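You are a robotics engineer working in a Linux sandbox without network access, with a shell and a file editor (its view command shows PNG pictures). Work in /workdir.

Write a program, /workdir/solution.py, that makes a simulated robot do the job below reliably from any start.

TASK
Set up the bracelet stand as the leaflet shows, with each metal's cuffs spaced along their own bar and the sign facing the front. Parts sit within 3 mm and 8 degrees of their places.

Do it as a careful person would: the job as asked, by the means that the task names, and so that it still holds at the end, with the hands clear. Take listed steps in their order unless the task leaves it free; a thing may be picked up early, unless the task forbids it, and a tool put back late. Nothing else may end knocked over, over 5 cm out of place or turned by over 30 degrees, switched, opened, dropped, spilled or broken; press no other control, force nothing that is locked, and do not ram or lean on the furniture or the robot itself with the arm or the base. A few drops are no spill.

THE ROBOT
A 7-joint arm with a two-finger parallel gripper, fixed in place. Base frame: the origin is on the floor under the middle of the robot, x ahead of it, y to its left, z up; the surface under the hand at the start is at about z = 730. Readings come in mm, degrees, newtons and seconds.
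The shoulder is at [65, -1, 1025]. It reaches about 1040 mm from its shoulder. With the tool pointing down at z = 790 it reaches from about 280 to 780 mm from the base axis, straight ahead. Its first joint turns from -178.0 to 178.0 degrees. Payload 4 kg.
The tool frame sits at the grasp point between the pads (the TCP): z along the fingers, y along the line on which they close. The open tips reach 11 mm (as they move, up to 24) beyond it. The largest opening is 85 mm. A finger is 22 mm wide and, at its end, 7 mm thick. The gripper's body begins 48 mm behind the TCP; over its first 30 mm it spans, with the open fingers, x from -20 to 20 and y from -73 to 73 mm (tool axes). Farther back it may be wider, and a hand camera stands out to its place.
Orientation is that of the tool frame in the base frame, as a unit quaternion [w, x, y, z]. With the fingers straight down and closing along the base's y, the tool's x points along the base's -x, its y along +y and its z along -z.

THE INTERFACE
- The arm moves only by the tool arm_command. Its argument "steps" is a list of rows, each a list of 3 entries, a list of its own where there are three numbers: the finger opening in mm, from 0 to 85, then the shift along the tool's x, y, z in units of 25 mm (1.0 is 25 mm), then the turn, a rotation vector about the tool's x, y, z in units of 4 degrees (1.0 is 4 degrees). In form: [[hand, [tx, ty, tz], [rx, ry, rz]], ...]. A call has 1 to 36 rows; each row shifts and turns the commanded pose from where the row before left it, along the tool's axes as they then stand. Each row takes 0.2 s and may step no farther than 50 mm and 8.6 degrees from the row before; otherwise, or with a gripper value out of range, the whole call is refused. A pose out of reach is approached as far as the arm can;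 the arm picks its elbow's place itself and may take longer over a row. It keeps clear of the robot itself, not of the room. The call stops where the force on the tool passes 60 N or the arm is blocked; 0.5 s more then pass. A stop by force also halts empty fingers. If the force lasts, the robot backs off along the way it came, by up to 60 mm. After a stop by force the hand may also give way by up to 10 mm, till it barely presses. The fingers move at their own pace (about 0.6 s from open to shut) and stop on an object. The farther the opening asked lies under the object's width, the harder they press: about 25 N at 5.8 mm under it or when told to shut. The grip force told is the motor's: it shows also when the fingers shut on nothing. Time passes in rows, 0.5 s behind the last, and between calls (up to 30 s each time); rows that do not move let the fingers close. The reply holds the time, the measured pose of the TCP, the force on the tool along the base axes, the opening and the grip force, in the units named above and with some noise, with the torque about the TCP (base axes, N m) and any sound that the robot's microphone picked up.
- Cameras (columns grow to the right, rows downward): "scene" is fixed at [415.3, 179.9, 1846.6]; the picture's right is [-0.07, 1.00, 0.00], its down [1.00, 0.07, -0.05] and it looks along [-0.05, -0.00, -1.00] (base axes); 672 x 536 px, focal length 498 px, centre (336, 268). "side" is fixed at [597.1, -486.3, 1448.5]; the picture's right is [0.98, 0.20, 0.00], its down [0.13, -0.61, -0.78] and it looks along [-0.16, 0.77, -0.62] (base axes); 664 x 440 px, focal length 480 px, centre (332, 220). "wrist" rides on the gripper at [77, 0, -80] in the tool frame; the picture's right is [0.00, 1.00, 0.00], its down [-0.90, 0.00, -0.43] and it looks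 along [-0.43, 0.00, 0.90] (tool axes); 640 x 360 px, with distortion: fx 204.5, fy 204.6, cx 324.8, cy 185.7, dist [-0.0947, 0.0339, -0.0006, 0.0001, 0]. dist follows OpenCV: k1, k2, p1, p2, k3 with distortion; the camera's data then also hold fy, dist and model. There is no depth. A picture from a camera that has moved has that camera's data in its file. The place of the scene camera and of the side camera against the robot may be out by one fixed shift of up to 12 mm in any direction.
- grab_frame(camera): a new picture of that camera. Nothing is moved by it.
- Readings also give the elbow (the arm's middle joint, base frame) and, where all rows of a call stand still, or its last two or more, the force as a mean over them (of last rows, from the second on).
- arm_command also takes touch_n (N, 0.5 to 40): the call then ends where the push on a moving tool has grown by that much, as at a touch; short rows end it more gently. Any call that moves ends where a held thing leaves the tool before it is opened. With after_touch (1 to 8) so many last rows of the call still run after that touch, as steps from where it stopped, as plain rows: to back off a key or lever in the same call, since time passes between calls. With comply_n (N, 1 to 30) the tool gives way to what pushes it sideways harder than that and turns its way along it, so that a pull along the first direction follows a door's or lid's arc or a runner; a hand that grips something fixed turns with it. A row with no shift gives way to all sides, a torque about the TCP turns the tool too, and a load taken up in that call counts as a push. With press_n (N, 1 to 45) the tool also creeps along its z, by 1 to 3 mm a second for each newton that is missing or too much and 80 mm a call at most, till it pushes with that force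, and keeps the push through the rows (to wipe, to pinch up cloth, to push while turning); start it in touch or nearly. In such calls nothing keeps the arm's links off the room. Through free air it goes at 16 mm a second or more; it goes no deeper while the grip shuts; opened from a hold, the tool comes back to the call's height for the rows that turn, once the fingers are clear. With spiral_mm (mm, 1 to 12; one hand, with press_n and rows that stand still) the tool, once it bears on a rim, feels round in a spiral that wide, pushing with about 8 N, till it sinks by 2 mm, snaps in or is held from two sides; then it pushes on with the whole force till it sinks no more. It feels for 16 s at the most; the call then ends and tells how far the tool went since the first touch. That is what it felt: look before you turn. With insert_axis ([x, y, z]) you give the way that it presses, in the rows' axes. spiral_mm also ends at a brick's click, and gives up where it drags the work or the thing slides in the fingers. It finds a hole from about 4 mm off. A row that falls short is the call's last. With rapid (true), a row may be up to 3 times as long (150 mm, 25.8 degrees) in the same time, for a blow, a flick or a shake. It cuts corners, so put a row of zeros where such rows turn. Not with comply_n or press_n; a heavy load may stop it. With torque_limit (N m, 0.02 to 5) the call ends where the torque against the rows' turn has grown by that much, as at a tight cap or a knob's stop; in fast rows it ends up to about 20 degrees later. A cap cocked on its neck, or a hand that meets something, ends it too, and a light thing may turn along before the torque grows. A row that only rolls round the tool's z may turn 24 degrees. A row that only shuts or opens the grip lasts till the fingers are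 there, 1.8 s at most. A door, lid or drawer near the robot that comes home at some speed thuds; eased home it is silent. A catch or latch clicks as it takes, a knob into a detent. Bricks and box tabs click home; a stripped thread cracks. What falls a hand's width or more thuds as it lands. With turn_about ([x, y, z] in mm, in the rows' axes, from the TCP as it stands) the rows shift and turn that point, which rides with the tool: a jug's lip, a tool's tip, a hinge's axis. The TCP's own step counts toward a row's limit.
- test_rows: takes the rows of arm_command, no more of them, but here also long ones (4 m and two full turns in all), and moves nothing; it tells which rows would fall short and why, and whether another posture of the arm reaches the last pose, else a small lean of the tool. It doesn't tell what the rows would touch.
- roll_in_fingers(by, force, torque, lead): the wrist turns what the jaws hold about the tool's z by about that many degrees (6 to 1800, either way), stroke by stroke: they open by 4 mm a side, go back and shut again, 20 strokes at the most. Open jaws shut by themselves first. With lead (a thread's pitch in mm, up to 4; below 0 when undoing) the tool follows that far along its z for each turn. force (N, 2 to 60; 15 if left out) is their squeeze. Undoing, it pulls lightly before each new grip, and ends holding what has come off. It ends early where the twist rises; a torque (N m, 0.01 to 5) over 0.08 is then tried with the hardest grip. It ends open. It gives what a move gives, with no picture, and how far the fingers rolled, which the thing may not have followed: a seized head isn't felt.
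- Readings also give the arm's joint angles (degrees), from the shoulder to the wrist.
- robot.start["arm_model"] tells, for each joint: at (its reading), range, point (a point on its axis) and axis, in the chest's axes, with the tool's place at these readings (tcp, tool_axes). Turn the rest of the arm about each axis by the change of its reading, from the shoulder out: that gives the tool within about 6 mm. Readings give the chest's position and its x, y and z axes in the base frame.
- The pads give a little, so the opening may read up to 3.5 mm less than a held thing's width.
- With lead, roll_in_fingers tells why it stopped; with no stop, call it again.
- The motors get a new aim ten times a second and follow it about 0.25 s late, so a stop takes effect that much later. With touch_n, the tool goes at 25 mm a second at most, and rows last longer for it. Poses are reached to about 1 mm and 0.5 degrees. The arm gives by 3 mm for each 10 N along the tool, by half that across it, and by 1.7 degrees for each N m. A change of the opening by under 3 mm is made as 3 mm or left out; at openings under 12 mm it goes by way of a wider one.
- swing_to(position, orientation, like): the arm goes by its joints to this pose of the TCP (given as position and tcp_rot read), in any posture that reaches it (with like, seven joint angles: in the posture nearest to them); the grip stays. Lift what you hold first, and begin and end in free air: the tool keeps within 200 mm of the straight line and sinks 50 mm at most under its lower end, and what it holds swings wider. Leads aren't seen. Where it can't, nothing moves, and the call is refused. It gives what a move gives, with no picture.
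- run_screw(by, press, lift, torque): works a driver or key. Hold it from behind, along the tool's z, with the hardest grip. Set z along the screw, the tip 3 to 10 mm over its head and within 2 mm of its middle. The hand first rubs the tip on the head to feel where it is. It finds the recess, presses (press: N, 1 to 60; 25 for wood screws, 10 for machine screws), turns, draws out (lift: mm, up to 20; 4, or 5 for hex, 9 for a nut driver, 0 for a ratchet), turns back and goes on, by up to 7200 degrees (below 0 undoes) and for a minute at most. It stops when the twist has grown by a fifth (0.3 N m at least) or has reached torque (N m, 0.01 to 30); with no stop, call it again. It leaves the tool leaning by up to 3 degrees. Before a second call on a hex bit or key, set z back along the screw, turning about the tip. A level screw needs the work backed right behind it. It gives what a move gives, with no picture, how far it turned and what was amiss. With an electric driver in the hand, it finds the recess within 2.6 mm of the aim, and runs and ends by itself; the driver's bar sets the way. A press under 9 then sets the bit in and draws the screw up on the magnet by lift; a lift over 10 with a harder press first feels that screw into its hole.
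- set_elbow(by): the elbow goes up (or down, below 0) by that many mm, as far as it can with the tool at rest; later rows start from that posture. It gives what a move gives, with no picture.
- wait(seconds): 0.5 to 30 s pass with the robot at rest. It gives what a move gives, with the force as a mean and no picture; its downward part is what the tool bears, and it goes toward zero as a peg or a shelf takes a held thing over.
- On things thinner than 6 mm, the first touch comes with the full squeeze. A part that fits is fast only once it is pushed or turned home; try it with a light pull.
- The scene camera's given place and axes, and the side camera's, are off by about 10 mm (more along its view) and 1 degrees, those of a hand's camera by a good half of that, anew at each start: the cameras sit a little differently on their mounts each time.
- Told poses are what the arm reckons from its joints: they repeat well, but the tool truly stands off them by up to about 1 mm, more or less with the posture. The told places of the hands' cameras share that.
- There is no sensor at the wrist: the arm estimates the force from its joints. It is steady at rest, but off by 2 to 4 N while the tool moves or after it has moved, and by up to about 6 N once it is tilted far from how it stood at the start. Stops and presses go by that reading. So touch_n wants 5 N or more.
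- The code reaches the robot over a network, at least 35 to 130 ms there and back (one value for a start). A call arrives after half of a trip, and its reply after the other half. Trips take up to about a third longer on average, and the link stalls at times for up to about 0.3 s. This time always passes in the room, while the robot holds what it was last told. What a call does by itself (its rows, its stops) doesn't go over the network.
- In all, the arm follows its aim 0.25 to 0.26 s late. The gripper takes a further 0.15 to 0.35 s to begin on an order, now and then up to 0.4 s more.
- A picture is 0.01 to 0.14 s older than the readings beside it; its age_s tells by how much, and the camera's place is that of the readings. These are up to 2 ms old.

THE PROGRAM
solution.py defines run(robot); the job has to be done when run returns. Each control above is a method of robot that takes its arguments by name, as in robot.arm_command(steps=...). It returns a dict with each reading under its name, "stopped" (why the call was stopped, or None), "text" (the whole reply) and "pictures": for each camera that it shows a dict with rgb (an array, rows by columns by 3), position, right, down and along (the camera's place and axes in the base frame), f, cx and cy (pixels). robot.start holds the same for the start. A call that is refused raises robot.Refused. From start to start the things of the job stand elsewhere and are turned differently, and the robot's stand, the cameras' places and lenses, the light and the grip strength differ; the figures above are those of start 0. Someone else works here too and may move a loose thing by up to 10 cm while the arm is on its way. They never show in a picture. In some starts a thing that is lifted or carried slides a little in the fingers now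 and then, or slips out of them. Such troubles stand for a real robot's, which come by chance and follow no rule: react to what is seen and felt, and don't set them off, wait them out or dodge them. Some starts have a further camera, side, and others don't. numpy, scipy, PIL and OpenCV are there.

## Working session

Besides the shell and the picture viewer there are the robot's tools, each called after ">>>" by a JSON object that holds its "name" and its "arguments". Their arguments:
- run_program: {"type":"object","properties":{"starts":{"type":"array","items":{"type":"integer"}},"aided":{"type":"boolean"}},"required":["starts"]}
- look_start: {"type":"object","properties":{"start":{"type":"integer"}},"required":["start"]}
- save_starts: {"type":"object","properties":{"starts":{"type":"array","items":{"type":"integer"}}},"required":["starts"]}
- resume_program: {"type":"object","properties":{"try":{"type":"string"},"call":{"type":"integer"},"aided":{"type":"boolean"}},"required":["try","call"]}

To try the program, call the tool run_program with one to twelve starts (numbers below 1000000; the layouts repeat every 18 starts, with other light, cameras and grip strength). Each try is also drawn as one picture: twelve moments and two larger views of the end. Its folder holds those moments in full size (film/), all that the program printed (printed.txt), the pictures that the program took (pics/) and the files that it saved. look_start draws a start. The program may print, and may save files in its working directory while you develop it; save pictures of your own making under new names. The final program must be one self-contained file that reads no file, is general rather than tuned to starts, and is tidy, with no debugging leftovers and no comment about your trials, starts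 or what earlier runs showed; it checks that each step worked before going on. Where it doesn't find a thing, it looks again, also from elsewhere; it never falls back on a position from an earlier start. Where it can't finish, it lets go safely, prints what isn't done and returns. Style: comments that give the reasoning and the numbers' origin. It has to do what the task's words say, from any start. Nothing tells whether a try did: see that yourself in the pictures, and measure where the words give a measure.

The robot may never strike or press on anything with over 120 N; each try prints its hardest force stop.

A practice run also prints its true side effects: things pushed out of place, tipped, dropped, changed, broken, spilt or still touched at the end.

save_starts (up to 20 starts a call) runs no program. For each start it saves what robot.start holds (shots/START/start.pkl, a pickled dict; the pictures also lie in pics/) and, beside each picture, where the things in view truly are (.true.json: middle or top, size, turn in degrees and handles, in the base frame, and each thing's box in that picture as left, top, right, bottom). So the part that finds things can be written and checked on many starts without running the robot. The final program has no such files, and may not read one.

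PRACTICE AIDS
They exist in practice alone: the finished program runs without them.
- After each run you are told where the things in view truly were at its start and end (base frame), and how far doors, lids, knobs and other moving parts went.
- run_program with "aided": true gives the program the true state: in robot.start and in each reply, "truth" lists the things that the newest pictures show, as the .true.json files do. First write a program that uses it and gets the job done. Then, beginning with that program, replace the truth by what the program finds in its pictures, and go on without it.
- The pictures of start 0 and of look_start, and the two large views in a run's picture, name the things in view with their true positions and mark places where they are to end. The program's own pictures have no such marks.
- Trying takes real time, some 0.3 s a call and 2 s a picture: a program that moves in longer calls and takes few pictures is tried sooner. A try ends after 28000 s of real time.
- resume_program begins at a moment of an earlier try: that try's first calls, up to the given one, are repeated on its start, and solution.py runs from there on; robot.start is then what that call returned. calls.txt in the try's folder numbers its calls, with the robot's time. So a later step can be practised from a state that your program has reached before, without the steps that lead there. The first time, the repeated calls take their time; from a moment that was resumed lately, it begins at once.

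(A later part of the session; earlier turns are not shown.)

```bash
cd /workdir && cat src/c_vision.py; sed -n 100,125p src/b_kit.py; ls t*.py | tail -8
```

```text
# ---------------------------------------------------------------- vision

def told_pose(picture):
    axes = np.column_stack([picture["right"], picture["down"], picture["along"]])
    return pose(picture["position"], Rotation.from_matrix(axes).as_matrix())


def sample(image, pixels):
    """The image at pixels, an array (..., 2) of any shape."""
    flat = np.clip(pixels.reshape(-1, 2), -9, 9999).astype(np.float32)
    grid = np.resize(flat, (len(flat) // 1024 + 1, 1024, 2))
    values = cv2.remap(image, grid, None, cv2.INTER_LINEAR, borderMode=cv2.BORDER_REPLICATE)
    return values.reshape(-1, *image.shape[2:])[:len(flat)].reshape(pixels.shape[:-1] + image.shape[2:])


class View:
    """A picture with its camera's pose, and the fingers that stood in front of it."""

    def __init__(self, picture, camera, fingers=()):
        self.picture, self.camera, self.fingers = picture, camera, fingers
        self.image = cv2.GaussianBlur(picture["rgb"].astype(np.float32), (0, 0), 0.7)

    @property
    def eye(self):
        return self.camera[:3, 3]

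    def project(self, points):
        """Pixels of the points, and whether they lie in the picture."""
        c = self.picture
        local = (points - self.eye) @ self.camera[:3, :3]
        depth = np.maximum(local[..., 2], 1e-3)
        x, y = local[..., 0] / depth, local[..., 1] / depth
        k1, k2, p1, p2, k3 = c.get("dist", np.zeros(5))
        r = x * x + y * y
        scale = 1 + r * (k1 + r * (k2 + r * k3))
        column = c["cx"] + c["f"] * (x * scale + 2 * p1 * x * y + p2 * (r + 2 * x * x))
        row = c["cy"] + c.get("fy", c["f"]) * (y * scale + 2 * p2 * x * y + p1 * (r + 2 * y * y))
        rows, columns = self.image.shape[:2]
        inside = (depth > 15) & (r < 3) & (column > 4) & (column < columns - 5)
        return np.stack([column, row], -1), inside & (row > 4) & (row < rows - 5)

    def unhidden(self, points, solids, grow=-0.5):
        """Which points are in plain sight. Solids shrink a little so as not to hide their own edges."""
        free = self.project(points)[1]
        rays = unit(points - self.eye)
        for group, by in ((self.fingers, grow + 1.5), (solids, grow)):
            for solid in group:
                middle = solid.T[:3, 3] - self.eye
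                aside = middle @ middle - np.maximum(rays @ middle, 0) ** 2
                test = free & (aside < (solid.radius + 2 * max(by, 0)) ** 2)
                if test.any():
                    free[test] = ~solid.hides(points[test], self.eye, by)
        return free

    def outline(self, shape, T):
        return moved_edges(T, shape.outline(apply(inverse(T), self.eye)))

    def across(self, rows):
        """Pixels of edge rows, and the directions along and across the edges in the picture."""
        pixels = self.project(rows[:, :3])[0]
        along = unit(self.project(rows[:, :3] + 0.2 * rows[:, 3:6])[0] - pixels)
        return pixels, along, along[:, ::-1] * (1, -1)

    def match(self, rows, reach):
        """Seeks the colour step within reach pixels across each edge point.

        Returns whether one was found, how many pixels off it lies, and by how many pixels the
        point moves towards it for a mm along u, v and z.
        """
        pixels, along, normal = self.across(rows)
        steps = np.arange(-reach - 1, reach + 1.01, 0.25)
        line = pixels[:, None] + steps[:, None] * normal[:, None]
        profile = sum(sample(self.image, line + k * along[:, None]) for k in (-1, 0, 1)) / 3
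        slope, steps = profile[:, 4:] - profile[:, :-4], steps[2:-2]
        strength = np.linalg.norm(slope, axis=2) * (rows[:, 13:] * slope[..., 0] >= 0)
        inner = strength[:, 2:-2]
        peaks = inner * (inner >= strength[:, 1:-3]) * (inner >= strength[:, 3:-1])
        best = (peaks * np.exp(-0.5 * (steps[2:-2] / reach) ** 2)).argmax(axis=1)
        each = np.arange(len(rows))
        a, b, c = (strength[each, best + k] for k in (0, 2, 4))
        offset = steps[best + 2] + 0.5 * np.clip(0.5 * (a - c) / np.minimum(a - 2 * b + c, -1e-6), -1, 1)
        gain = np.stack([((self.project(rows[:, :3] + 0.1 * axis)[0] - pixels) * normal).sum(axis=1)
                         for axis in (X, Y, Z)], axis=1) / 0.1
        return peaks[each, best] > 5, offset, gain   # grain alone makes steps of up to about 4

    def explain(self, solids, plain=()):
        """Works out the edges that are left on the table when all that is known is blanked out:
        the solids as a whole, and of plain things, which others may lie on, only the outlines.

        Each pixel of field holds the edge's direction as cos and sin of twice its angle, scaled
        down where the edge is faint, and whether the pixel counts.
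        """
        c, (height, width) = self.picture, self.image.shape[:2]
        lens = np.array([[c["f"], 0, c["cx"]], [0, c.get("fy", c["f"]), c["cy"]], [0, 0, 1]])
        grid = np.dstack(np.meshgrid(np.arange(0.5, width, 2), np.arange(0.5, height, 2)))
        rays = cv2.undistortPoints(grid.reshape(-1, 1, 2), lens, c.get("dist"))[:, 0]
        rays = np.c_[rays, np.ones(len(rays))] @ self.camera[:3, :3].T
        ends = self.eye + rays * (self.eye[2] - TABLE_Z) / np.maximum(-rays[:, 2:], 0.05)
        rim = over(TABLE, ends[:, 0], ends[:, 1], 5) & ~over(TABLE, ends[:, 0], ends[:, 1], -3)
        counts = self.unhidden(ends, solids, 1.5) & ~rim
        counts = cv2.resize(counts.reshape(grid.shape[:2]).astype(np.uint8), (width, height),
                            interpolation=cv2.INTER_NEAREST)
        counts = cv2.erode(counts, np.ones((3, 3)))
        r, g, b = np.moveaxis(self.image + 4, 2, 0)
        cloth = cv2.morphologyEx(np.uint8((b > 1.15 * g) & (b > 1.4 * r)), cv2.MORPH_CLOSE, np.ones((9, 9)))
        counts[cv2.dilate(cv2.erode(cloth, np.ones((3, 3))), np.ones((9, 9))) > 0] = 0
        for rows, half in [(FIXTURES.edges, 5)] + [(self.outline(t.shape, t.T), 2.5) for t in plain]:
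            rows = rows[self.project(rows[:, :3])[1]]
            lines = [self.project(rows[:, :3] + by * rows[:, 3:6])[0] for by in (-half, half)]
            cv2.polylines(counts, list(np.stack(lines, 1).round().astype(np.int32)), False, 0, 3)
        fine, coarse = ([cv2.Sobel(image, cv2.CV_32F, *order, scale=1 / 8) for order in ((1, 0), (0, 1))]
                        for image in (self.image, cv2.GaussianBlur(self.image, (0, 0), 2.5)))
        energy, soft = (np.square(slopes).sum(axis=(0, 3)) for slopes in (fine, coarse))
        sharp = np.clip(1.6 * (1 - np.sqrt(soft / (energy + 1e-3))), 0, 1)   # shadows have soft edges
        dx, dy = fine
        field = np.dstack([(dx * dx - dy * dy).sum(axis=2), 2 * (dx * dy).sum(axis=2)])
        field *= (sharp / (energy + 40))[..., None]
        self.field = np.dstack([field * counts[..., None], counts])

    def agreement(self, rows):
        """For each edge point, how well it agrees with the field and whether it counts."""
        pixels, _, normal = self.across(rows)
        doubled = np.c_[normal[:, 0] ** 2 - normal[:, 1] ** 2, 2 * normal[:, 0] * normal[:, 1]]
        field = sample(self.field, pixels)
        return np.c_[(field[:, :2] * doubled).sum(axis=1), field[:, 2]]

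    def evidence(self, points, field):
        """Which points the field shows, and for those the six numbers that, multiplied with
        products(d, d), give the agreement of an edge that runs along d through the point."""
        pixels, shown = self.project(points)
        field = sample(field, pixels[shown])
        shown[shown] = field[:, 2] > 0.3
        field = field[field[:, 2] > 0.3]
        ray = unit(points[shown] - self.eye)
        x = unit(np.cross(self.camera[:3, 1], ray))
        y = np.cross(ray, x)
        form = field[:, :1] * (products(y, y) - products(x, x)) - 2 * field[:, 1:2] * products(x, y)
        return shown, form


def products(a, b):
    """The six entries of the symmetric product of vectors, scaled so that dot products hold."""
    i, j = [0, 1, 2, 0, 0, 1], [0, 1, 2, 1, 2, 2]
    return (a[:, i] * b[:, j] + a[:, j] * b[:, i]) / np.sqrt([4, 4, 4, 2, 2, 2])


def twist_gain(points, gain, T):
    """Pixels per mm and per degree, for shifts along and turns about the axes of T."""
    lever = np.cross(points - T[:3, 3], gain)
    return np.c_[gain @ T[:3, :3], np.radians(lever @ T[:3, :3])]


def robust_step(gains, offsets, sigma, so_far, reach):
    """The step that best explains the offsets; sigma is how far each unknown may be from zero.

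    Stray matches are weighted down. Errors along one edge are much alike, so a point counts as if
    it were good to one pixel only.
    """
    prior = 1 / np.square(sigma)
    step = np.zeros(len(prior))
    for scale in np.geomspace(reach, max(0.4, reach / 5), 6):
        weighted = gains.T / (1 + ((offsets - gains @ step) / scale) ** 2)
        step = np.linalg.solve(weighted @ gains + np.diag(prior), weighted @ offsets - prior * so_far)
    return step


def fit(shape, T, views, solids, sigma, axes=np.eye(4), reaches=None):
    """Moves the shape from T onto the edges in the views.

    sigma tells how far it may be off along and about axes (given in the shape's frame). Returns the
    pose, the share of its visible edge points that lie on edges, and their number.
    """
    start = T @ axes
    if reaches is None:                              # pixels: close up, a mm makes about two
        reaches = [reach for reach in (6, 4, 2.5, 1.5) if reach <= 4 * max(sigma[:3])]
    for reach in (*reaches, None):
        in_the_way = solids + [s.moved(T) for s in shape.solids]
        gains, offsets, seen = [np.zeros((0, 6))], [np.zeros(0)], 0
        for view in views:
            rows = view.outline(shape, T)
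            rows = rows[view.unhidden(rows[:, :3], in_the_way)]
            if len(rows):
                found, offset, gain = view.match(rows, reach or 2.5)
                gains.append(twist_gain(rows[found, :3], gain[found], T @ axes))
                offsets.append(offset[found])
                seen += len(rows)
        gains, offsets = np.vstack(gains), np.concatenate(offsets)
        if reach:
            step = robust_step(gains, offsets, sigma, to_twist(inverse(start) @ T @ axes), reach)
            T = T @ axes @ from_twist(step) @ inverse(axes)
    return T, np.sum(np.abs(offsets) < 1) / max(seen, 1), seen


def likeness(shape, T, views, solids):
    """How well the leftover edges in the views show the shape at T; 1 at best."""
    in_the_way = solids + [s.moved(T) for s in shape.solids]
    sums = np.array([0.0, 50])                       # keeps scraps of an outline from winning
    for view in views:
        rows = view.outline(shape, T)
        rows = rows[view.unhidden(rows[:, :3], in_the_way)]
        if len(rows):
            sums += view.agreement(rows).sum(axis=0)
    return sums[0] / sums[1]


def nearest(views, point, count):
    showing = [view for view in views if view.unhidden(point[None], [])[0]]
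    return sorted(showing, key=lambda view: np.linalg.norm(view.eye - point))[:count]


def orientations(axis, leans, step, spins, stances):
    """Turns that point the axis all round, step degrees apart, at each of the leans.

    A thing that lies about flat may have any of the spins; a steeper one rests in one of its stances.
    """
    turns = []
    for lean in leans:
        count = max(1, round(360 * np.sin(np.radians(lean)) / step))
        turns += [turn(Z, 360 * k / count) @ turn(Y, lean) @ turn(Z, spin) @ turn(np.cross(axis, Z), 90)
                  for k in range(count) for spin in (stances if 20 < lean < 160 else spins)]
    return turns


def scan(shape, turns, views, solids, low, high, spacing, keep, fineness=1):
    """The poses, with the shape's middle between low and high, that the leftover edges vote for.

    The edges of all views are gathered in a grid over the table, once for each of 32 directions.
    They meet in the same cells only where they truly are, so sliding the turned shape through the
    grid finds it at any height. Cells deep in the solids vote against it.
    """
    directions = np.array([heading(137.5 * k, np.degrees(np.arcsin((k + 0.5) / 32))) for k in range(32)])
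    turned = []
    for R in turns:                                  # 120 of the edge points that show from above
        rows = np.vstack([shape.outline(300 * heading(a, 62) @ R[:3, :3]) for a in range(0, 360, 72)])
        rows = rows[np.linspace(0, len(rows) - 1, 120).astype(int)]
        turned.append(moved_edges(R @ pose(-shape.middle), rows))
    cells = np.round([edges[:, :3] / spacing for edges in turned]).astype(int)
    first = cells.min(axis=(0, 1))
    size = np.ceil(np.subtract(high, low) / spacing).astype(int) + 1
    whole = size + cells.max(axis=(0, 1)) - first
    blurs = [0.25 * spacing * view.picture["f"] / np.linalg.norm(view.eye - np.clip(view.eye, low, high))
             for view in views]                      # in pixels, so that no edge falls between cells
    fields = [cv2.GaussianBlur(view.field, (0, 0), blur) for view, blur in zip(views, blurs)]
    grid = np.full((len(directions), *whole[::-1]), -50, np.int16)
    for layer in range(whole[2]):
        points = low + spacing * (first + np.indices((1, *whole[1::-1])).reshape(3, -1).T[:, ::-1] + layer * Z)
        if points[0, 2] > TABLE_Z - spacing:
            forms, counts = np.zeros((len(points), 6)), np.ones((len(points), 1))
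            for view, field in zip(views, fields):
                shown, form = view.evidence(points, field)
                forms[shown] += form
                counts[shown] += 1
            votes = 100 * products(directions, directions) @ (forms / counts).T
            votes[:, depth_in(points, solids) > 4.5] = -50
            grid[:, layer] = votes.reshape(-1, *whole[1::-1])
    size = size[::-1]
    best, which = np.full(size, -30000, np.int16), np.zeros(size, int)
    for k, (edges, corners) in enumerate(zip(turned, (cells - first)[..., ::-1])):
        votes = np.zeros(size, np.int16)
        for direction, corner in zip(np.abs(edges[:, 3:6] @ directions.T).argmax(axis=1), corners):
            votes += grid[(direction, *map(slice, corner, corner + size))]
        which[votes > best] = k
        best = np.maximum(best, votes)
    chosen, around = [], int(max(10, shape.radius / 8) / spacing / fineness)
    for _ in range(keep):
        cell = np.unravel_index(best.argmax(), size)
        chosen.append(pose(low + spacing * np.array(cell[::-1])) @ turns[which[cell]] @ pose(-shape.middle))
        best[tuple(slice(max(c - around, 0), c + around + 1) for c in cell)] = -30000
    return chosen


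def find_mat(pictures):
    """The stand's frame to some mm, from the green mat as seen in the pictures, or None."""
    size = 4.0                                       # mm a pixel of the plan view
    x, y = np.meshgrid(*[np.arange(-1200, 1200, size)] * 2)
    plan = np.dstack([x, y, np.full_like(x, TABLE_HEIGHT + MAT_Z - TABLE_Z)])
    green = np.zeros(x.shape, np.float32)
    for picture in pictures:
        view = View(picture, told_pose(picture))
        pixels, inside = view.project(plan)
        r, g, b = np.moveaxis(sample(view.image, pixels) + 4, 2, 0)
        green += inside & (g > 1.14 * r) & (b > 0.72 * g) & (b < 1.3 * g)
    green = np.minimum(green, 1)
    a, b = np.meshgrid(*[np.arange(-135, 136) * size] * 2)

    def best_at(yaw):
        c, s = heading(yaw)[:2]
        u, v = a * c + b * s, b * c - a * s
        bare = over(MAT, u, v) & ~over(BOARD, u, v)
        pattern = np.where(bare, 1, -1.0 * over(MAT, u, v, 25)).astype(np.float32) / np.float32(bare.sum())
        _, score, _, (column, row) = cv2.minMaxLoc(cv2.matchTemplate(green, pattern, cv2.TM_CCORR))
        return score, yaw, x[row + 135, column + 135], y[row + 135, column + 135]

    rough = max(best_at(yaw) for yaw in range(0, 360, 4))[1]
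    score, yaw, x0, y0 = max(best_at(rough + d) for d in np.arange(-3, 3.1, 0.5))
    # Parts and the arm cover some of the mat, so well under all of it shows green.
    return shift(x0, y0, TABLE_HEIGHT - TABLE_Z) @ turn(Z, yaw) if score > 0.3 else None



PEG = box_shape((0, 0, -PEG_DEPTH / 2), (13.8, 13.8, PEG_DEPTH), 1.2)
SIDE, BAR, CUFF, POST, RING = side_shape(), bar_shape(), cuff_shape(), post_shape(), ring_shape()
SIGN = box_shape((0, 0, 21), (140, 6, 42), 2.5)
FIXTURES = fixture_shape()

# The leaflet is an A3 card that leans back by 30 degrees on a prop; its origin is mid its foot.
LEAFLET = Shape([moved_edges(turn(X, 60), flat_edges((0, 148, 0), (420, 297), 0, 10))],
                [box((0, 148, -3), (420, 297, 6)).moved(turn(X, 60)), box((0, 95, 15), (420, 150, 30)),
                 box((0, 2, 2), (420, 12, 4))])

# Only to be kept clear of: the table, the wall at its left end, the bulk of the cloth.
SURROUNDINGS = [box(TABLE[0] - 20 * Z, (*TABLE[1], 40)), box((-570, 200, 300), (40, 900, 700)),
                box((430, 330, TABLE_Z + 12), (190, 90, 24))]


def over(area, u, v, margin=0):
    (middle_u, middle_v, _), (length, width) = area
    return (abs(u - middle_u) < length / 2 + margin) & (abs(v - middle_v) < width / 2 + margin)


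def ground(u, v, margin=0):
    return np.where(over(BOARD, u, v, margin), 0, np.where(over(MAT, u, v, margin), MAT_Z, TABLE_Z))


# ---------------------------------------------------------------- the hand
t71.py
t72.py
t73.py
t74.py
t75.py
t76.py
t8.py
t9.py
```

```bash
cd /workdir && cat src/f_parts.py; ls -t *.py | head -8
```

```text
# ---------------------------------------------------------------- the parts

# The tool's pose in the part's frame, the part's thickness there, and the opening around it.
Grip = collections.namedtuple("Grip", "T width opening")

TILTS = (0, 10, -10, 18, -18, 26, -26, 34, -34, 45, -45, 39, -39, 51, -51)
CORNERS = ((1, -1), (-1, 1), (-1, -1), (1, 1))
ASIDE = (0, 1, -1, 0, 2, -2, 3, -3)                  # by how many steps each attempt is varied


def pinch(frame, tips, tilt, width, spare=12):
    """Closes along the frame's y, coming down its z, with the middle of the tips at that point."""
    return Grip(frame @ pose(tips) @ hand_down(0, tilt) @ up(-tip_reach(width)), width, width + spare)


def flat_pinches(frames, width, height, asides=(0,)):
    """Grips on something so high that lies flat about the frames' origins.

    The 22 mm wide tips stay 1.5 mm over what it lies on; if they lean, their lowest corner, which
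    then does all the holding, goes nearer. Taken with the hand leaning by 45 degrees one way, the
    thing stands upright when the hand leans the other way.
    """
    return [pinch(frame, (0.2 * tilt + aside, 0, 10 * np.sin(np.radians(abs(tilt))) + 1.5 - height / 2),
                  tilt, width) for aside in asides for tilt in TILTS for frame in frames]


def lying(axis):
    """The two turns that lay a flat part, with its faces across this axis (x or y), on either face."""
    return [turn(np.cross(axis, Z), angle) for angle in (90, -90)]


def corner_first(place, corner, leans):
    """The way of a tenon into a slot that has only half a mm to spare on each side.

    The part leans, so that one corner of the tenon is lowest. That corner dips in 2 mm short of
    the slot's corner and slides there, a little too far: the arm gives, and the slot's walls set
    the place. Then the part comes upright about that corner.
    """
    tip = apply(place, corner)
    sx, sy = np.sign(tip[:2] - place[:2, 3])
    mouth = 0 if over(BOARD, *tip[:2]) else HOLDER_TOP

    def at(share, aside, depth):
        lean = turn(Y, sx * leans[0] * share) @ turn(X, -sy * leans[1] * share)
        return shift(tip[0] + sx * aside, tip[1] + sy * aside, mouth - depth) @ lean @ pose(-tip) @ place

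    return [at(1, -2, -28), at(1, -2, -5), at(1, -2, 2), at(1, 1.2, 2.5), at(0, 0.8, 3.5), at(0, 0, 4.5)]


def straight_down(place, heights=(40, 10, 0.8)):
    return [up(height) @ place for height in heights]


class Thing:
    """Something loose on the table. T is its pose or, while it is lost, where it was last."""

    def __init__(self, name, shape, T=None):
        self.name, self.shape, self.T, self.lost = name, shape, T, T is None
        self.cached = (None, [])

    def solids(self):
        if not self.lost and self.cached[0] is not self.T:
            self.cached = (self.T, [s.moved(self.T) for s in self.shape.solids])
        return [] if self.lost else self.cached[1]


class Part(Thing):
    """A part of the stand. Each kind tells, besides its shape:

    twins: the turns that it may as well have in its place;
    play, seated_play: how far it may be off along and about its own axes, when it stands as in
        the kit and when it is in its place;
    axis, leans: its axis (a plate's normal), and how that may lean, the likely leans first;
    spins, fine_spins: its turns about the axis that change its outline much, or only in detail;
    stances: the spins that set one of its edges on the ground;
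    racks, lies: its places in the kit, and its turns when laid on the table, for changing grips;
    grips(T): the ways to hold it when it is at T, the best first;
    ways_out(T): paths that may lift it clear;
    way_in(place, attempt): its poses from over a place to where it is let go.
    """
    twins, spins, stances, fine_spins, racks = HALF_TURN, (0,), (0,), (0,), ()
    seated_play = (0.5, 0.5, 2, 1, 1, 1)
    good_fit = 0.62                                  # share of edge points on edges; 0.8 to 1 is usual
    unmistaken = 1.15                                # share plus likeness; racks can fake 1.05 of a sign
    wall = None                                      # points that show its metal, if that matters
    push = 8                                         # N, at which its way in is given up
    caught = 6                                       # mm short of its place, it can only drop home
    snug = 0                                         # mm of room that its place lacks for any grip
    sticks = True                                    # whether it can stay up on its place's rim
    leeway = (3.5, 6)                                # mm, degrees; a slot holds it home, or 6 mm off or more
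    least_slide = 2                                  # mm; less of a change in the hand may be the fit's error
    overlook = 55                                    # mm over the grip, the part shows past the tips

    def __init__(self, name, T=None):
        super().__init__(name, self.shape, T)
        self.metal = self.colour = None              # its tint as first seen, and as last seen
        self.stood_at = T                            # its last pose out of the hand
        self.aims = []                               # the places that it has been taken up for
        self.failed = []                             # poses of the tool that did not get hold of it

    def slack(self):
        """Once it is out of the kit's order, one picture adds little to those that found it."""
        return self.play if lean_of(self.T[:3, 2]) < 3 else (0.7, 0.7, 0.7, 1, 1, 1)

    def ways_out(self, T):
        return [[up(self.overlook) @ T]]

    def is_slot(self, place):
        return clearance(apply(place, self.shape.skin), FIXTURES.solids, 0) < -3

    def off(self, place):
        """By how many mm and degrees it misses that place."""
        middle = pose(self.shape.middle)
        return min((apart(self.T @ twin @ middle, place @ middle) for twin in self.shape.twins),
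                   key=lambda miss: miss[1])

    def is_at(self, place):
        return not self.lost and np.all(np.less(self.off(place), self.leeway))


class Side(Part):
    shape, twins, play, overlook, push = SIDE, (np.eye(4),), (1.5, 1.5, 1, 1, 1, 1), 72, 22
    axis, spins, lies = X, range(0, 360, 6), lying(X)
    stances = (0, 28, -28, 90, -90, 154, -154, 180)
    leans = ((90, 83, 97, 76, 104), (0, 180, 9, 171), (17, 163), (*range(25, 70, 7), *range(113, 158, 7)))

    def grips(self, T):
        # On the middle step, near over the centre of mass; the high step passes under the palm.
        grips = [pinch(shift(0, 12, 76) @ turn(Z, yaw), (0, 0, 0), tilt, 9, 13)
                 for tilt in TILTS for yaw in (90, -90)]
        # Lying, it fits between the fingers only across its high step and across its low end.
        for site, width in ((shift(0, 58, 112), 54), (shift(0, -76, 35) @ turn(X, 90), 70)):
            grips += flat_pinches([site @ face @ half for face in self.lies for half in HALF_TURN], width, 9)
        return grips

    def way_in(self, place, attempt):
        if not self.is_slot(place):
            return straight_down(place)
        # Seen edge-on, a swing between the pads hardly shows; later attempts allow for one.
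        sx, sy = CORNERS[attempt % 4]
        swung = place @ up(90) @ turn(X, 2 * ASIDE[attempt]) @ up(-90)
        return corner_first(swung, (4.5 * sx, 60 * sy, -TAB_DEPTH), (6, 3)) + [swung]


class Bar(Part):
    shape, twins, play, seated_play = BAR, BAR.twins, (3, 3, 0.5, 6, 0.3, 2), (2, 0.5, 2, 1, 1, 0.3)
    axis, fine_spins, lies = X, range(0, 90, 15), (np.eye(4),)
    leans = ((90, 84), (78, 71, 64), (56, 48, 40, 30, 20))

    def grips(self, T):
        # Off the middle towards the camera, which then has the near end in view. If it has
        # rolled, the hand leans in the end so that the square ends meet their notches.
        frames = [roll @ half for roll in levelled(T, X) for half in HALF_TURN]
        return [pinch(frame, (along, 0, -6), tilt, 2 * BAR_RADIUS, 14) for tilt in TILTS[:7]
                for along in (25, 50, 0, -50, 80, -80) for frame in frames]

    def way_in(self, place, attempt):
        # The notches' chamfers lead it in across; lengthwise the velvet has 1.5 mm to spare. Its
        # ends may be rolled by 5 degrees at most, and it rolls a little as the fingers close on it.
        along, roll = (0, 0, 0, 2, 0, 0, -2, 0)[attempt], (0, 8, -8, 0, 16, -16, 0, 0)[attempt]
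        return straight_down(shift(along, 0, 0) @ place @ turn(X, roll), (45, 20, 0.3))


class Cuff(Part):
    shape, twins, snug, overlook, sticks = CUFF, HALF_TURN, 2, 62, False
    leeway = (2.3, 4.8)                              # no slot guides it: the task's limits, less a fit's error
    gauged = None                                    # its pose when its roll on the bar was last measured
    good_fit, unmistaken = 0.5, 0.8                  # its edges fade where it mirrors the ground
    play, seated_play = (3, 0.3, 0.3, 0.5, 2, 4), (2, 2, 0.5, 0.01, 2, 3)
    axis, fine_spins, lies = X, range(0, 360, 20), [np.eye(4)] + lying(X)
    leans = ((0, 90, 76), (15, 30, 45, 60))
    racks = [shift(u, v, RAIL_TOP + CUFF_WALL - CUFF_RADIUS) for v in RACK_V for u in RACK_PLACES]
    wall = CUFF_RADIUS * np.array([heading(90, angle) for angle in range(-30, 211, 6)])

    def is_on_bar(self):
        u, v, z = self.T[:3, 3] + (CUFF_DROP - BAR_END / 2) * Z
        return abs(u) < SLOT_U and np.linalg.norm(np.subtract(NOTCHES, (v, z)), axis=1).min() < 9

    def grips(self, T):
        # Edge to edge on the front of the arc: over the top the fingers would meet the bar.
        grips = [pinch(turn(Z, yaw), (-26 + 0.45 * min(tilt, 0), 0, -8 - 0.25 * abs(tilt)), tilt, CUFF_WIDTH)
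                 for yaw in (90, -90) for tilt in (0, 5, -5, 10, -10, 15, 20, 25, 30)]
        # Rolled, it is taken edge to edge wherever the hand gets at its wall.
        for tilt, at, yaw in itertools.product((0, 20, -20, 40, -40, 60, -60, 80, -80),
                                               (0, 25, -25, 50, -50, 75, -75, 100, -100), (90, -90)):
            grips.append(pinch(turn(X, at) @ up(CUFF_RADIUS - 1) @ turn(X, tilt) @ turn(Z, yaw),
                               (0, 0, -7), 0, CUFF_WIDTH))
        # Flat or on its back, it is taken across a diameter that keeps clear of its gap.
        spins = [turn(X, angle) for angle in (0, 20, -20, 40, -40)]
        spins += [spin for spin in levelled(T, X) if spin[1, 1] > 0.7]
        for spin in spins:
            grips += flat_pinches([spin @ face @ half for face in lying(X) for half in HALF_TURN],
                                  2 * CUFF_RADIUS, CUFF_WIDTH)
        # Hemmed in, by its wall, which bends by 2.3 mm over the width of a pad.
        frames = [turn(X, at) @ shift(0, CUFF_RADIUS - 2, 0) @ face @ half
                  for at in range(-30, 211, 20) for face in lying(X) for half in HALF_TURN]
        return grips + flat_pinches(frames, CUFF_WALL + 2.3, CUFF_WIDTH)

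    def ways_out(self, T):
        # Rolled on a rail or bar, it is first lifted till that is at its centre, then drawn off.
        return super().ways_out(T) + [[up(lift) @ T, up(lift) @ T @ up(38), up(self.overlook) @ T @ up(38)]
                                      for lift in (23, 15)]

    def way_in(self, place, attempt):
        # The gap passes the bar with 3 mm to spare on either side. It is set down, as a fall would roll it.
        aside = shift(0, 2.5 * ASIDE[attempt], 0)
        return straight_down(aside @ place, (74, 57, 22)) + straight_down(place, (12, -0.7))


class Post(Part):
    shape, twins, play, overlook, push = POST, POST.twins, (1, 1, 0.5, 0.5, 0.5, 0.01), 66, 22
    axis, fine_spins, lies, good_fit, unmistaken = Z, range(0, 90, 15), (np.eye(4),), 0.5, 0.8
    leans = ((0,), (68, 80, 92, 104), (14, 28, 42, 56, 116, 130))

    def grips(self, T):
        # By its shaft, just over the flange.
        level = levelled(T, Z)
        spins = level + [turn(Z, yaw) for yaw in range(0, 360, 15) if lean_of(T[:3, 2]) < 15]
        grips = [pinch(spin, (0, 0, 14 + 0.2 * abs(tilt)), tilt, 16.6, 20) for tilt in TILTS for spin in spins]
        # Lying, also across its shaft or flange, and from aside: both are round.
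        for aside, (z, width), tilt in itertools.product((0, 12, -12, 24, -24), ((24, 16.6), (5, 29.2)), TILTS[::2]):
            grips += [pinch(spin @ turn(Z, aside), (3 * s, 0, z), s * (90 + way * tilt), width, 9)
                      for spin in level for s in (1, -1) for way in (1, -1)]
        return grips

    def way_in(self, place, attempt):
        if not self.is_slot(place):
            return straight_down(place)
        # The peg may be turned by 4 degrees at most; later attempts try to either side.
        sx, sy = CORNERS[attempt % 4]
        turned = place @ turn(Z, 4 * ASIDE[attempt])
        return corner_first(turned, (6.9 * sx, 6.9 * sy, -PEG_DEPTH), (6, 6)) + [turned]


class Ring(Part):
    shape, play, seated_play = RING, (0.8, 0.8, 0.3, 0.3, 0.3, 0.01), (0.3, 0.3, 1, 1, 1, 0.01)
    twins = [turn(Z, angle) @ flip for angle in range(0, 360, 15) for flip in RING.twins]
    axis, leans, lies, caught, sticks = Z, ((0,), (35, 60, 90)), (np.eye(4),), 30, False
    good_fit, unmistaken = 0.38, 0.8                 # its edges lie too close together to be told apart
    wall = 11 * np.array([heading(angle) for angle in range(0, 360, 10)])

    def off(self, place):
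        return apart(self.T, place)[0], 90 - abs(90 - lean_of(self.T[:3, 2]))

    def grips(self, T):
        # A leaning ring is taken across its level diameter.
        frames = self.twins if abs(T[2, 2]) > 0.97 else [
            spin @ flip for spin in levelled(T, Z) for flip in RING.twins]
        return flat_pinches(frames, 22, RING_HEIGHT, (0, -5, 5))

    def way_in(self, place, attempt):
        return straight_down(place, (85 - place[2, 3], 68 - place[2, 3], 0.5))


class Sign(Part):
    shape, twins, play, push, caught = SIGN, (np.eye(4),), (1.5, 1, 1, 1.5, 0.5, 1), 22, 2.5
    axis, spins, lies = Y, range(0, 180, 8), [np.eye(4)] + lying(Y)
    leans, stances = ((0, 90, 80, 10), (19, 30, 40, 50, 60, 70)), (0, 90)
    least_slide = 8                                  # the camera has the held sign edge-on
    # A lying sign cannot be taken by its faces: it is first stood on end in its holder.
    racks = [shift(*SIGN_HOLDER, MAT_Z) @ half @ stance for half in HALF_TURN for stance in (
        np.eye(4), shift(-21, 0, 70) @ turn(Y, 90), shift(21, 0, 70) @ turn(Y, -90))]

    def grips(self, T):
        # By its top edge, between two cuffs: the copper cuffs hang only 10 mm behind it.
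        grips = [pinch(half, (along + 0.5 * tilt, 0, 42 - 7 + 0.1 * abs(tilt)), tilt, 6, 7)
                 for tilt in (0, 4, -4, 8, -8, 12, -12, 16, -16) for along in (27.5, -27.5) for half in HALF_TURN]
        grips += [pinch(half, (-np.sign(tilt) * 52, 0, 26), tilt, 6) for tilt in TILTS[9:] for half in HALF_TURN]
        # Lying, across its width; less deep if it slopes, for the sake of the lower finger.
        frames = [shift(along, 0, 21) @ face @ half
                  for along in (0, 30, -30, 55, -55) for face in lying(Y) for half in HALF_TURN]
        return grips + flat_pinches(frames, 42, 6) + flat_pinches(frames, 42, 3)

    def way_in(self, place, attempt):
        if not self.is_slot(place):
            return straight_down(place)
        # In the stand the knuckles would meet the front bar any deeper, so it drops the rest.
        corners = [(x, y, z) for x in (70, -70) for y in (-3, 3) for z in (0, 42)]
        lowest = sorted(corners, key=lambda corner: np.round(apply(place, corner)[[2, 1]]).tolist())
        return corner_first(place, lowest[attempt % 2], (2, 3))
t76.py
t75.py
t74.py
t73.py
t72.py
solution.py
core.py
x_drop.py
```

```bash
cd /workdir && cat t76.py; cat off.py; cat sl.sh; cat src/d_arm.py
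```

```text
import glob,re
for f in sorted(glob.glob('runs/0[234]*/log.txt')):
    if int(f[5:8])<26: continue
    L=[' '.join(l.split()) for l in open(f) if l.startswith('[')]
    for i,l in enumerate(L):
        if ' slid ' in l:
            j=max(k for k in range(i) if ' plan ' in L[k]); hs=[x.split()[-3] for x in L[j:i] if 'in hand' in x]
            nxt=[]
            for x in L[i+1:]:
                if ' plan ' in x: break
                if ' seat ' in x: nxt.append('seat'+x.split()[2]+x.split()[3][0])
                if 'TROUBLE' in x: nxt.append(x.split('TROUBLE')[1][:45]); break
                if 'gauge' in x: nxt.append('roll'+x.split()[-3])
            v=[round(float(a)) for a in re.findall(r'-?\d+\.\d*',l)]
            print(f[5:17],l.split()[0],' '.join(L[j].split()[2:4]),v[0],v[2],v[4],hs[0],max(hs[-3:] if float(hs[-3 if len(hs)>3 else -1])<.75*float(hs[0]) else hs[-1:]),*nxt)
from core import *
exec(open('/workdir/dbg.py').read())
from mont import mont
import glob,time,sys
def kit():
    sides=[Side('s',shift(*p,-4.5)) for p in SIDE_HOLDERS]
    bars=[Bar('b',shift(u,60,-6)@turn(Z,90)) for u in (-167,-222,-277)]
    cuffs=[Cuff('c',shift(u,v,17)) for v in RACK_V for u in RACK_PLACES]
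    return sides+bars+cuffs+[Sign('sign',shift(*SIGN_HOLDER,-18)),Thing('leaflet',LEAFLET,shift(50,230,TABLE_Z))]
def surveyed(i):
    f=sorted(glob.glob(f'/workdir/runs/0[01][90]_start{i}/log.pkl'))[-1]
    log=load_log(f)
    class R: start=log[0][2]
    b=Bench(R); b.things=kit(); pics=[r['pictures']['wrist'] for n,k,r in log if n=='grab_frame']
    b.frame=b.surveyed_frame=find_mat(pics[:1]); b.calibrate(pics)
    return b,pics
def overlay(view,items,solids=(),sc=2,crop=None):
    im=cv2.resize(view.picture['rgb'][...,::-1],None,fx=sc,fy=sc,interpolation=cv2.INTER_CUBIC); allp=[]
    for shape,T in items:
        rows=view.outline(shape,T); rows=rows[view.unhidden(rows[:,:3],list(solids)+[s.moved(T) for s in shape.solids])]
        for x,y in (view.project(rows[:,:3])[0]+0.5)*sc-0.5:
            im[int(round(y)),int(round(x))]=(255,0,255)
    if crop is not None:
        c=((view.project(np.array(crop[0],float)[None])[0][0]+0.5)*sc).astype(int); h=crop[1]*sc
        im=cv2.getRectSubPix(im,(2*h,2*h),(float(c[0]),float(c[1])))
    return im
def restore(run):
    """bench with frame and mount of a run, and its log"""
    log_=load_log(f'/workdir/runs/{run}/log.pkl')
    class R: start=log_[0][2]
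    src=open(f'/workdir/runs/{run}/solution.py').read()
    if 'def resumed' in src:
        ns=dict(globals()); i=src.index('def resumed'); exec(src[i:src.index('    return b',i)+13],ns)
        R.wait=lambda seconds:log_[1][2]; b=ns['resumed'](R)
    else: b=Bench(R); b.things=kit()
    l=[x for x in open(f'/workdir/runs/{run}/log.txt') if 'survey' in x][0].split('[')
    F,M=[from_twist(np.array([float(x) for x in s.split(']')[0].split()])) for s in l[2:4]]
    b.frame=b.surveyed_frame=F; b.mount_error=M
    def at(k):
        for n,a,r in log_[:k+1][::-1]:
            if 'gripper_width' in r: b.arm.note(r); break
        class Rb:
            def grab_frame(camera): return log_[k][2]
        b.robot=Rb
        return b.look()
    return b,log_,at
def resurvey(run):
    """bench as after the kit's refit in the survey of that run, its log, at, and the survey's views"""
    b,lg,at=restore(run)
    k=int([x for x in open(f'/workdir/runs/{run}/log.txt') if 'survey' in x][0][1:].split(']')[0])
    views=[b.view(r['pictures']['wrist']) for n,a,r in lg[:k+1] if n=='grab_frame' and 'wrist' in r['pictures']]
    find_leaflet(b,b.things[-1],views)
    for p in b.things[:-1]: p.T=refit(b,p,nearest(views,p.T[:3,3],4),p.T,p.play)[0]
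    return b,lg,at,views
def looks(lg,at,a,z): return [at(k) for k in range(a,z+1) if lg[k][0]=='grab_frame']
def snap(run,k,cache={}):
    """bench as it was at the last log line up to call k; its log; at"""
    if run not in cache: cache.clear(); cache[run]=restore(run),pickle.load(open(f'/workdir/runs/{run}/snaps.pkl','rb'))
    (b,lg,at),S=cache[run]; s=S[max(j for j in S if j<=k)]
    b.frame,b.surveyed_frame,b.mount_error=s['frame'],s['surveyed'],s['mount']; b.things=[]
    for c,n,T,lost in s['things']:
        t=Thing(n,LEAFLET,T) if c=='Thing' else globals()[c](n,T); t.lost=lost; b.things.append(t)
    for n,a,r in lg[:k+1][::-1]:
        if 'gripper_width' in r: b.arm.note(r); break
    return b,lg,at
#!/bin/bash
# sl.sh RUN FROM TO : log lines of these calls
awk -F'[][]' -v a=$2 -v b=$3 '$2>=a && $2<=b' runs/$1/log.txt | sed 's/  */ /g; s/np.float64//g' | cut -c1-${4:-170}
# ---------------------------------------------------------------- the arm

class Arm:
    """Kinematics and motion, in the robot's frame."""

    def __init__(self, robot):
        self.robot, self.reading = robot, robot.start
        model = robot.start["arm_model"]
        chest = pose(robot.start["chest position"], np.transpose(robot.start["chest axes"]))
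        self.zero, self.limits = np.array(model["at"]), np.array(model["range"])
        self.points = apply(chest, model["point"])
        self.axes = unit(np.array(model["axis"]) @ chest[:3, :3].T)
        axes = Rotation.from_matrix(np.transpose(model["tool_axes"])).as_matrix()
        self.tool_at_zero = chest @ pose(model["tcp"], axes)
        self.wrist_length = np.linalg.norm(self.points[5] - self.tool_at_zero[:3, 3])
        self.tool = pose(robot.start["position"], self.tool_at_zero[:3, :3])
        self.opening = 85

    @property
    def width(self):
        return self.reading["gripper_width"]

    def note(self, reading):
        w, x, y, z = reading["tcp_rot"]
        self.reading = reading
        self.tool = pose(reading["position"], Rotation.from_quat([x, y, z, w]).as_matrix())

    def forward(self, joints):
        """The tool's pose at these joint angles, and a point and the direction of each axis."""
        T, points, axes = np.eye(4), [], []
        for point, axis, angle in zip(self.points, self.axes, joints - self.zero):
            points.append(apply(T, point))
            axes.append(T[:3, :3] @ axis)
            R = turn(axis, angle)[:3, :3]
            T = T @ pose(point - R @ point, R)
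        return T @ self.tool_at_zero, np.array(points), np.array(axes)

    def solve(self, T):
        """Joint angles for T with the elbow up (third joint at zero), limits aside; or None."""
        wrist = apply(T, (0, 0, -self.wrist_length)) - self.points[0]
        swing = np.degrees(np.arctan2(wrist[1], wrist[0]))
        yaw = np.degrees(np.arctan2(T[1, 1], T[0, 1])) + 90
        joints, free = np.array([swing, 30, 0, 90, 0, 60, yaw - swing]), [0, 1, 3, 4, 5, 6]
        for _ in range(25):
            now, points, axes = self.forward(joints)
            spin = cv2.Rodrigues(T[:3, :3] @ now[:3, :3].T)[0].ravel()
            error = np.r_[T[:3, 3] - now[:3, 3], 300 * spin]
            if np.linalg.norm(error) < 0.05:
                return (joints + 180) % 360 - 180
            J = np.vstack([np.cross(axes, now[:3, 3] - points).T, 300 * axes.T])[:, free]
            step = np.degrees(np.linalg.solve(J.T @ J + 50 * np.eye(6), J.T @ error))
            joints[free] += step * min(1, 25 / np.abs(step).max())
        return None

    def posture(self, T, spare=1):
        """Joint angles for T, if it is reached with that share of the usual room to the limits."""
        joints = self.solve(T)
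        if joints is None:
            return None
        low, high = (self.limits + spare * np.outer([10, 10, 0, 0, 60, 6, 15], (1, -1))).T
        # Elbow and wrist stay bent: through a straight wrist the arm flips into another posture.
        low[3], low[5] = 22, 4 + spare * max(6, 0.2 * abs(joints[4]) - 2)
        high[3] -= 10 * max(spare - 1, 0)            # some places near the base need the elbow's full bend
        return joints if np.all((low <= joints) & (joints <= high)) else None

    def is_plain(self):
        joints = self.reading["joint angles"]
        return abs(joints[2]) < 45 and joints[5] > 0

    def azimuth(self):
        return np.degrees(np.arctan2(self.tool[1, 3], self.tool[0, 3]))

    def face(self, azimuth):
        """Takes up a plain posture high over the table: elbow up, camera away from the base."""
        for radius, height, tilt in itertools.product((470, 530), (330, 390), (0, 15)):
            T = turn(Z, azimuth) @ shift(radius, 0, TABLE_HEIGHT + height) @ hand_down(0, tilt)
            x, y, z, w = Rotation.from_matrix(T[:3, :3]).as_quat().tolist()
            try:
                self.note(self.robot.swing_to(position=T[:3, 3].tolist(), orientation=[w, x, y, z],
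                                              like=self.solve(T).tolist()))
            except self.robot.Refused:
                continue
            return not self.reading["stopped"]
        return False

    def send(self, poses, **options):
        """One row for each pose. Returns why the arm stopped on the way, or None.

        Rows start from the measured pose, which makes up for the friction that has left the tool
        some tenths of a mm beside its last aim.
        """
        for first in range(0, len(poses), 36):
            path = ([self.tool] + poses)[first:first + 37]
            twists = [to_twist(inverse(a) @ b) for a, b in zip(path, path[1:])]
            rows = [[self.opening, (t[:3] / 25).tolist(), (t[3:] / 4).tolist()] for t in twists]
            self.note(self.robot.arm_command(steps=rows, **options))
            if self.reading["stopped"]:
                break
        return self.reading["stopped"]

    def follow(self, path, step, **options):
        """Goes through the poses of path by up to step mm a row, starting and ending gently."""
        path = [self.tool] + list(path)
        rows_needed = [max(d / step, a / min(7, step / 4), 1e-6)
                       for d, a in (apart(a, b) for a, b in zip(path, path[1:]))]
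        marks = np.r_[0, np.cumsum(rows_needed)]
        ramp = 3 if step > 12 else 1
        count = next(n for n in itertools.count(1)
                     if sum(min(k + 1, n - k, ramp) for k in range(n)) >= marks[-1] * ramp)
        speeds = np.array([min(k + 1, count - k, ramp) for k in range(count)], float)
        poses = []
        for mark in np.cumsum(speeds) / speeds.sum() * marks[-1]:
            k = min(np.searchsorted(marks, mark), len(path) - 1) - 1
            poses.append(between(path[k], path[k + 1], (mark - marks[k]) / rows_needed[k]))
        return self.send(poses, **options)

    def raise_elbow(self):
        """Rows that turn the wrist let the elbow drift aside; the plans count on it being up."""
        if abs(self.reading["joint angles"][2]) > 25:
            self.note(self.robot.set_elbow(by=60))

    def set_fingers(self, opening):
        self.opening = float(opening)
        return self.send([self.tool])
```

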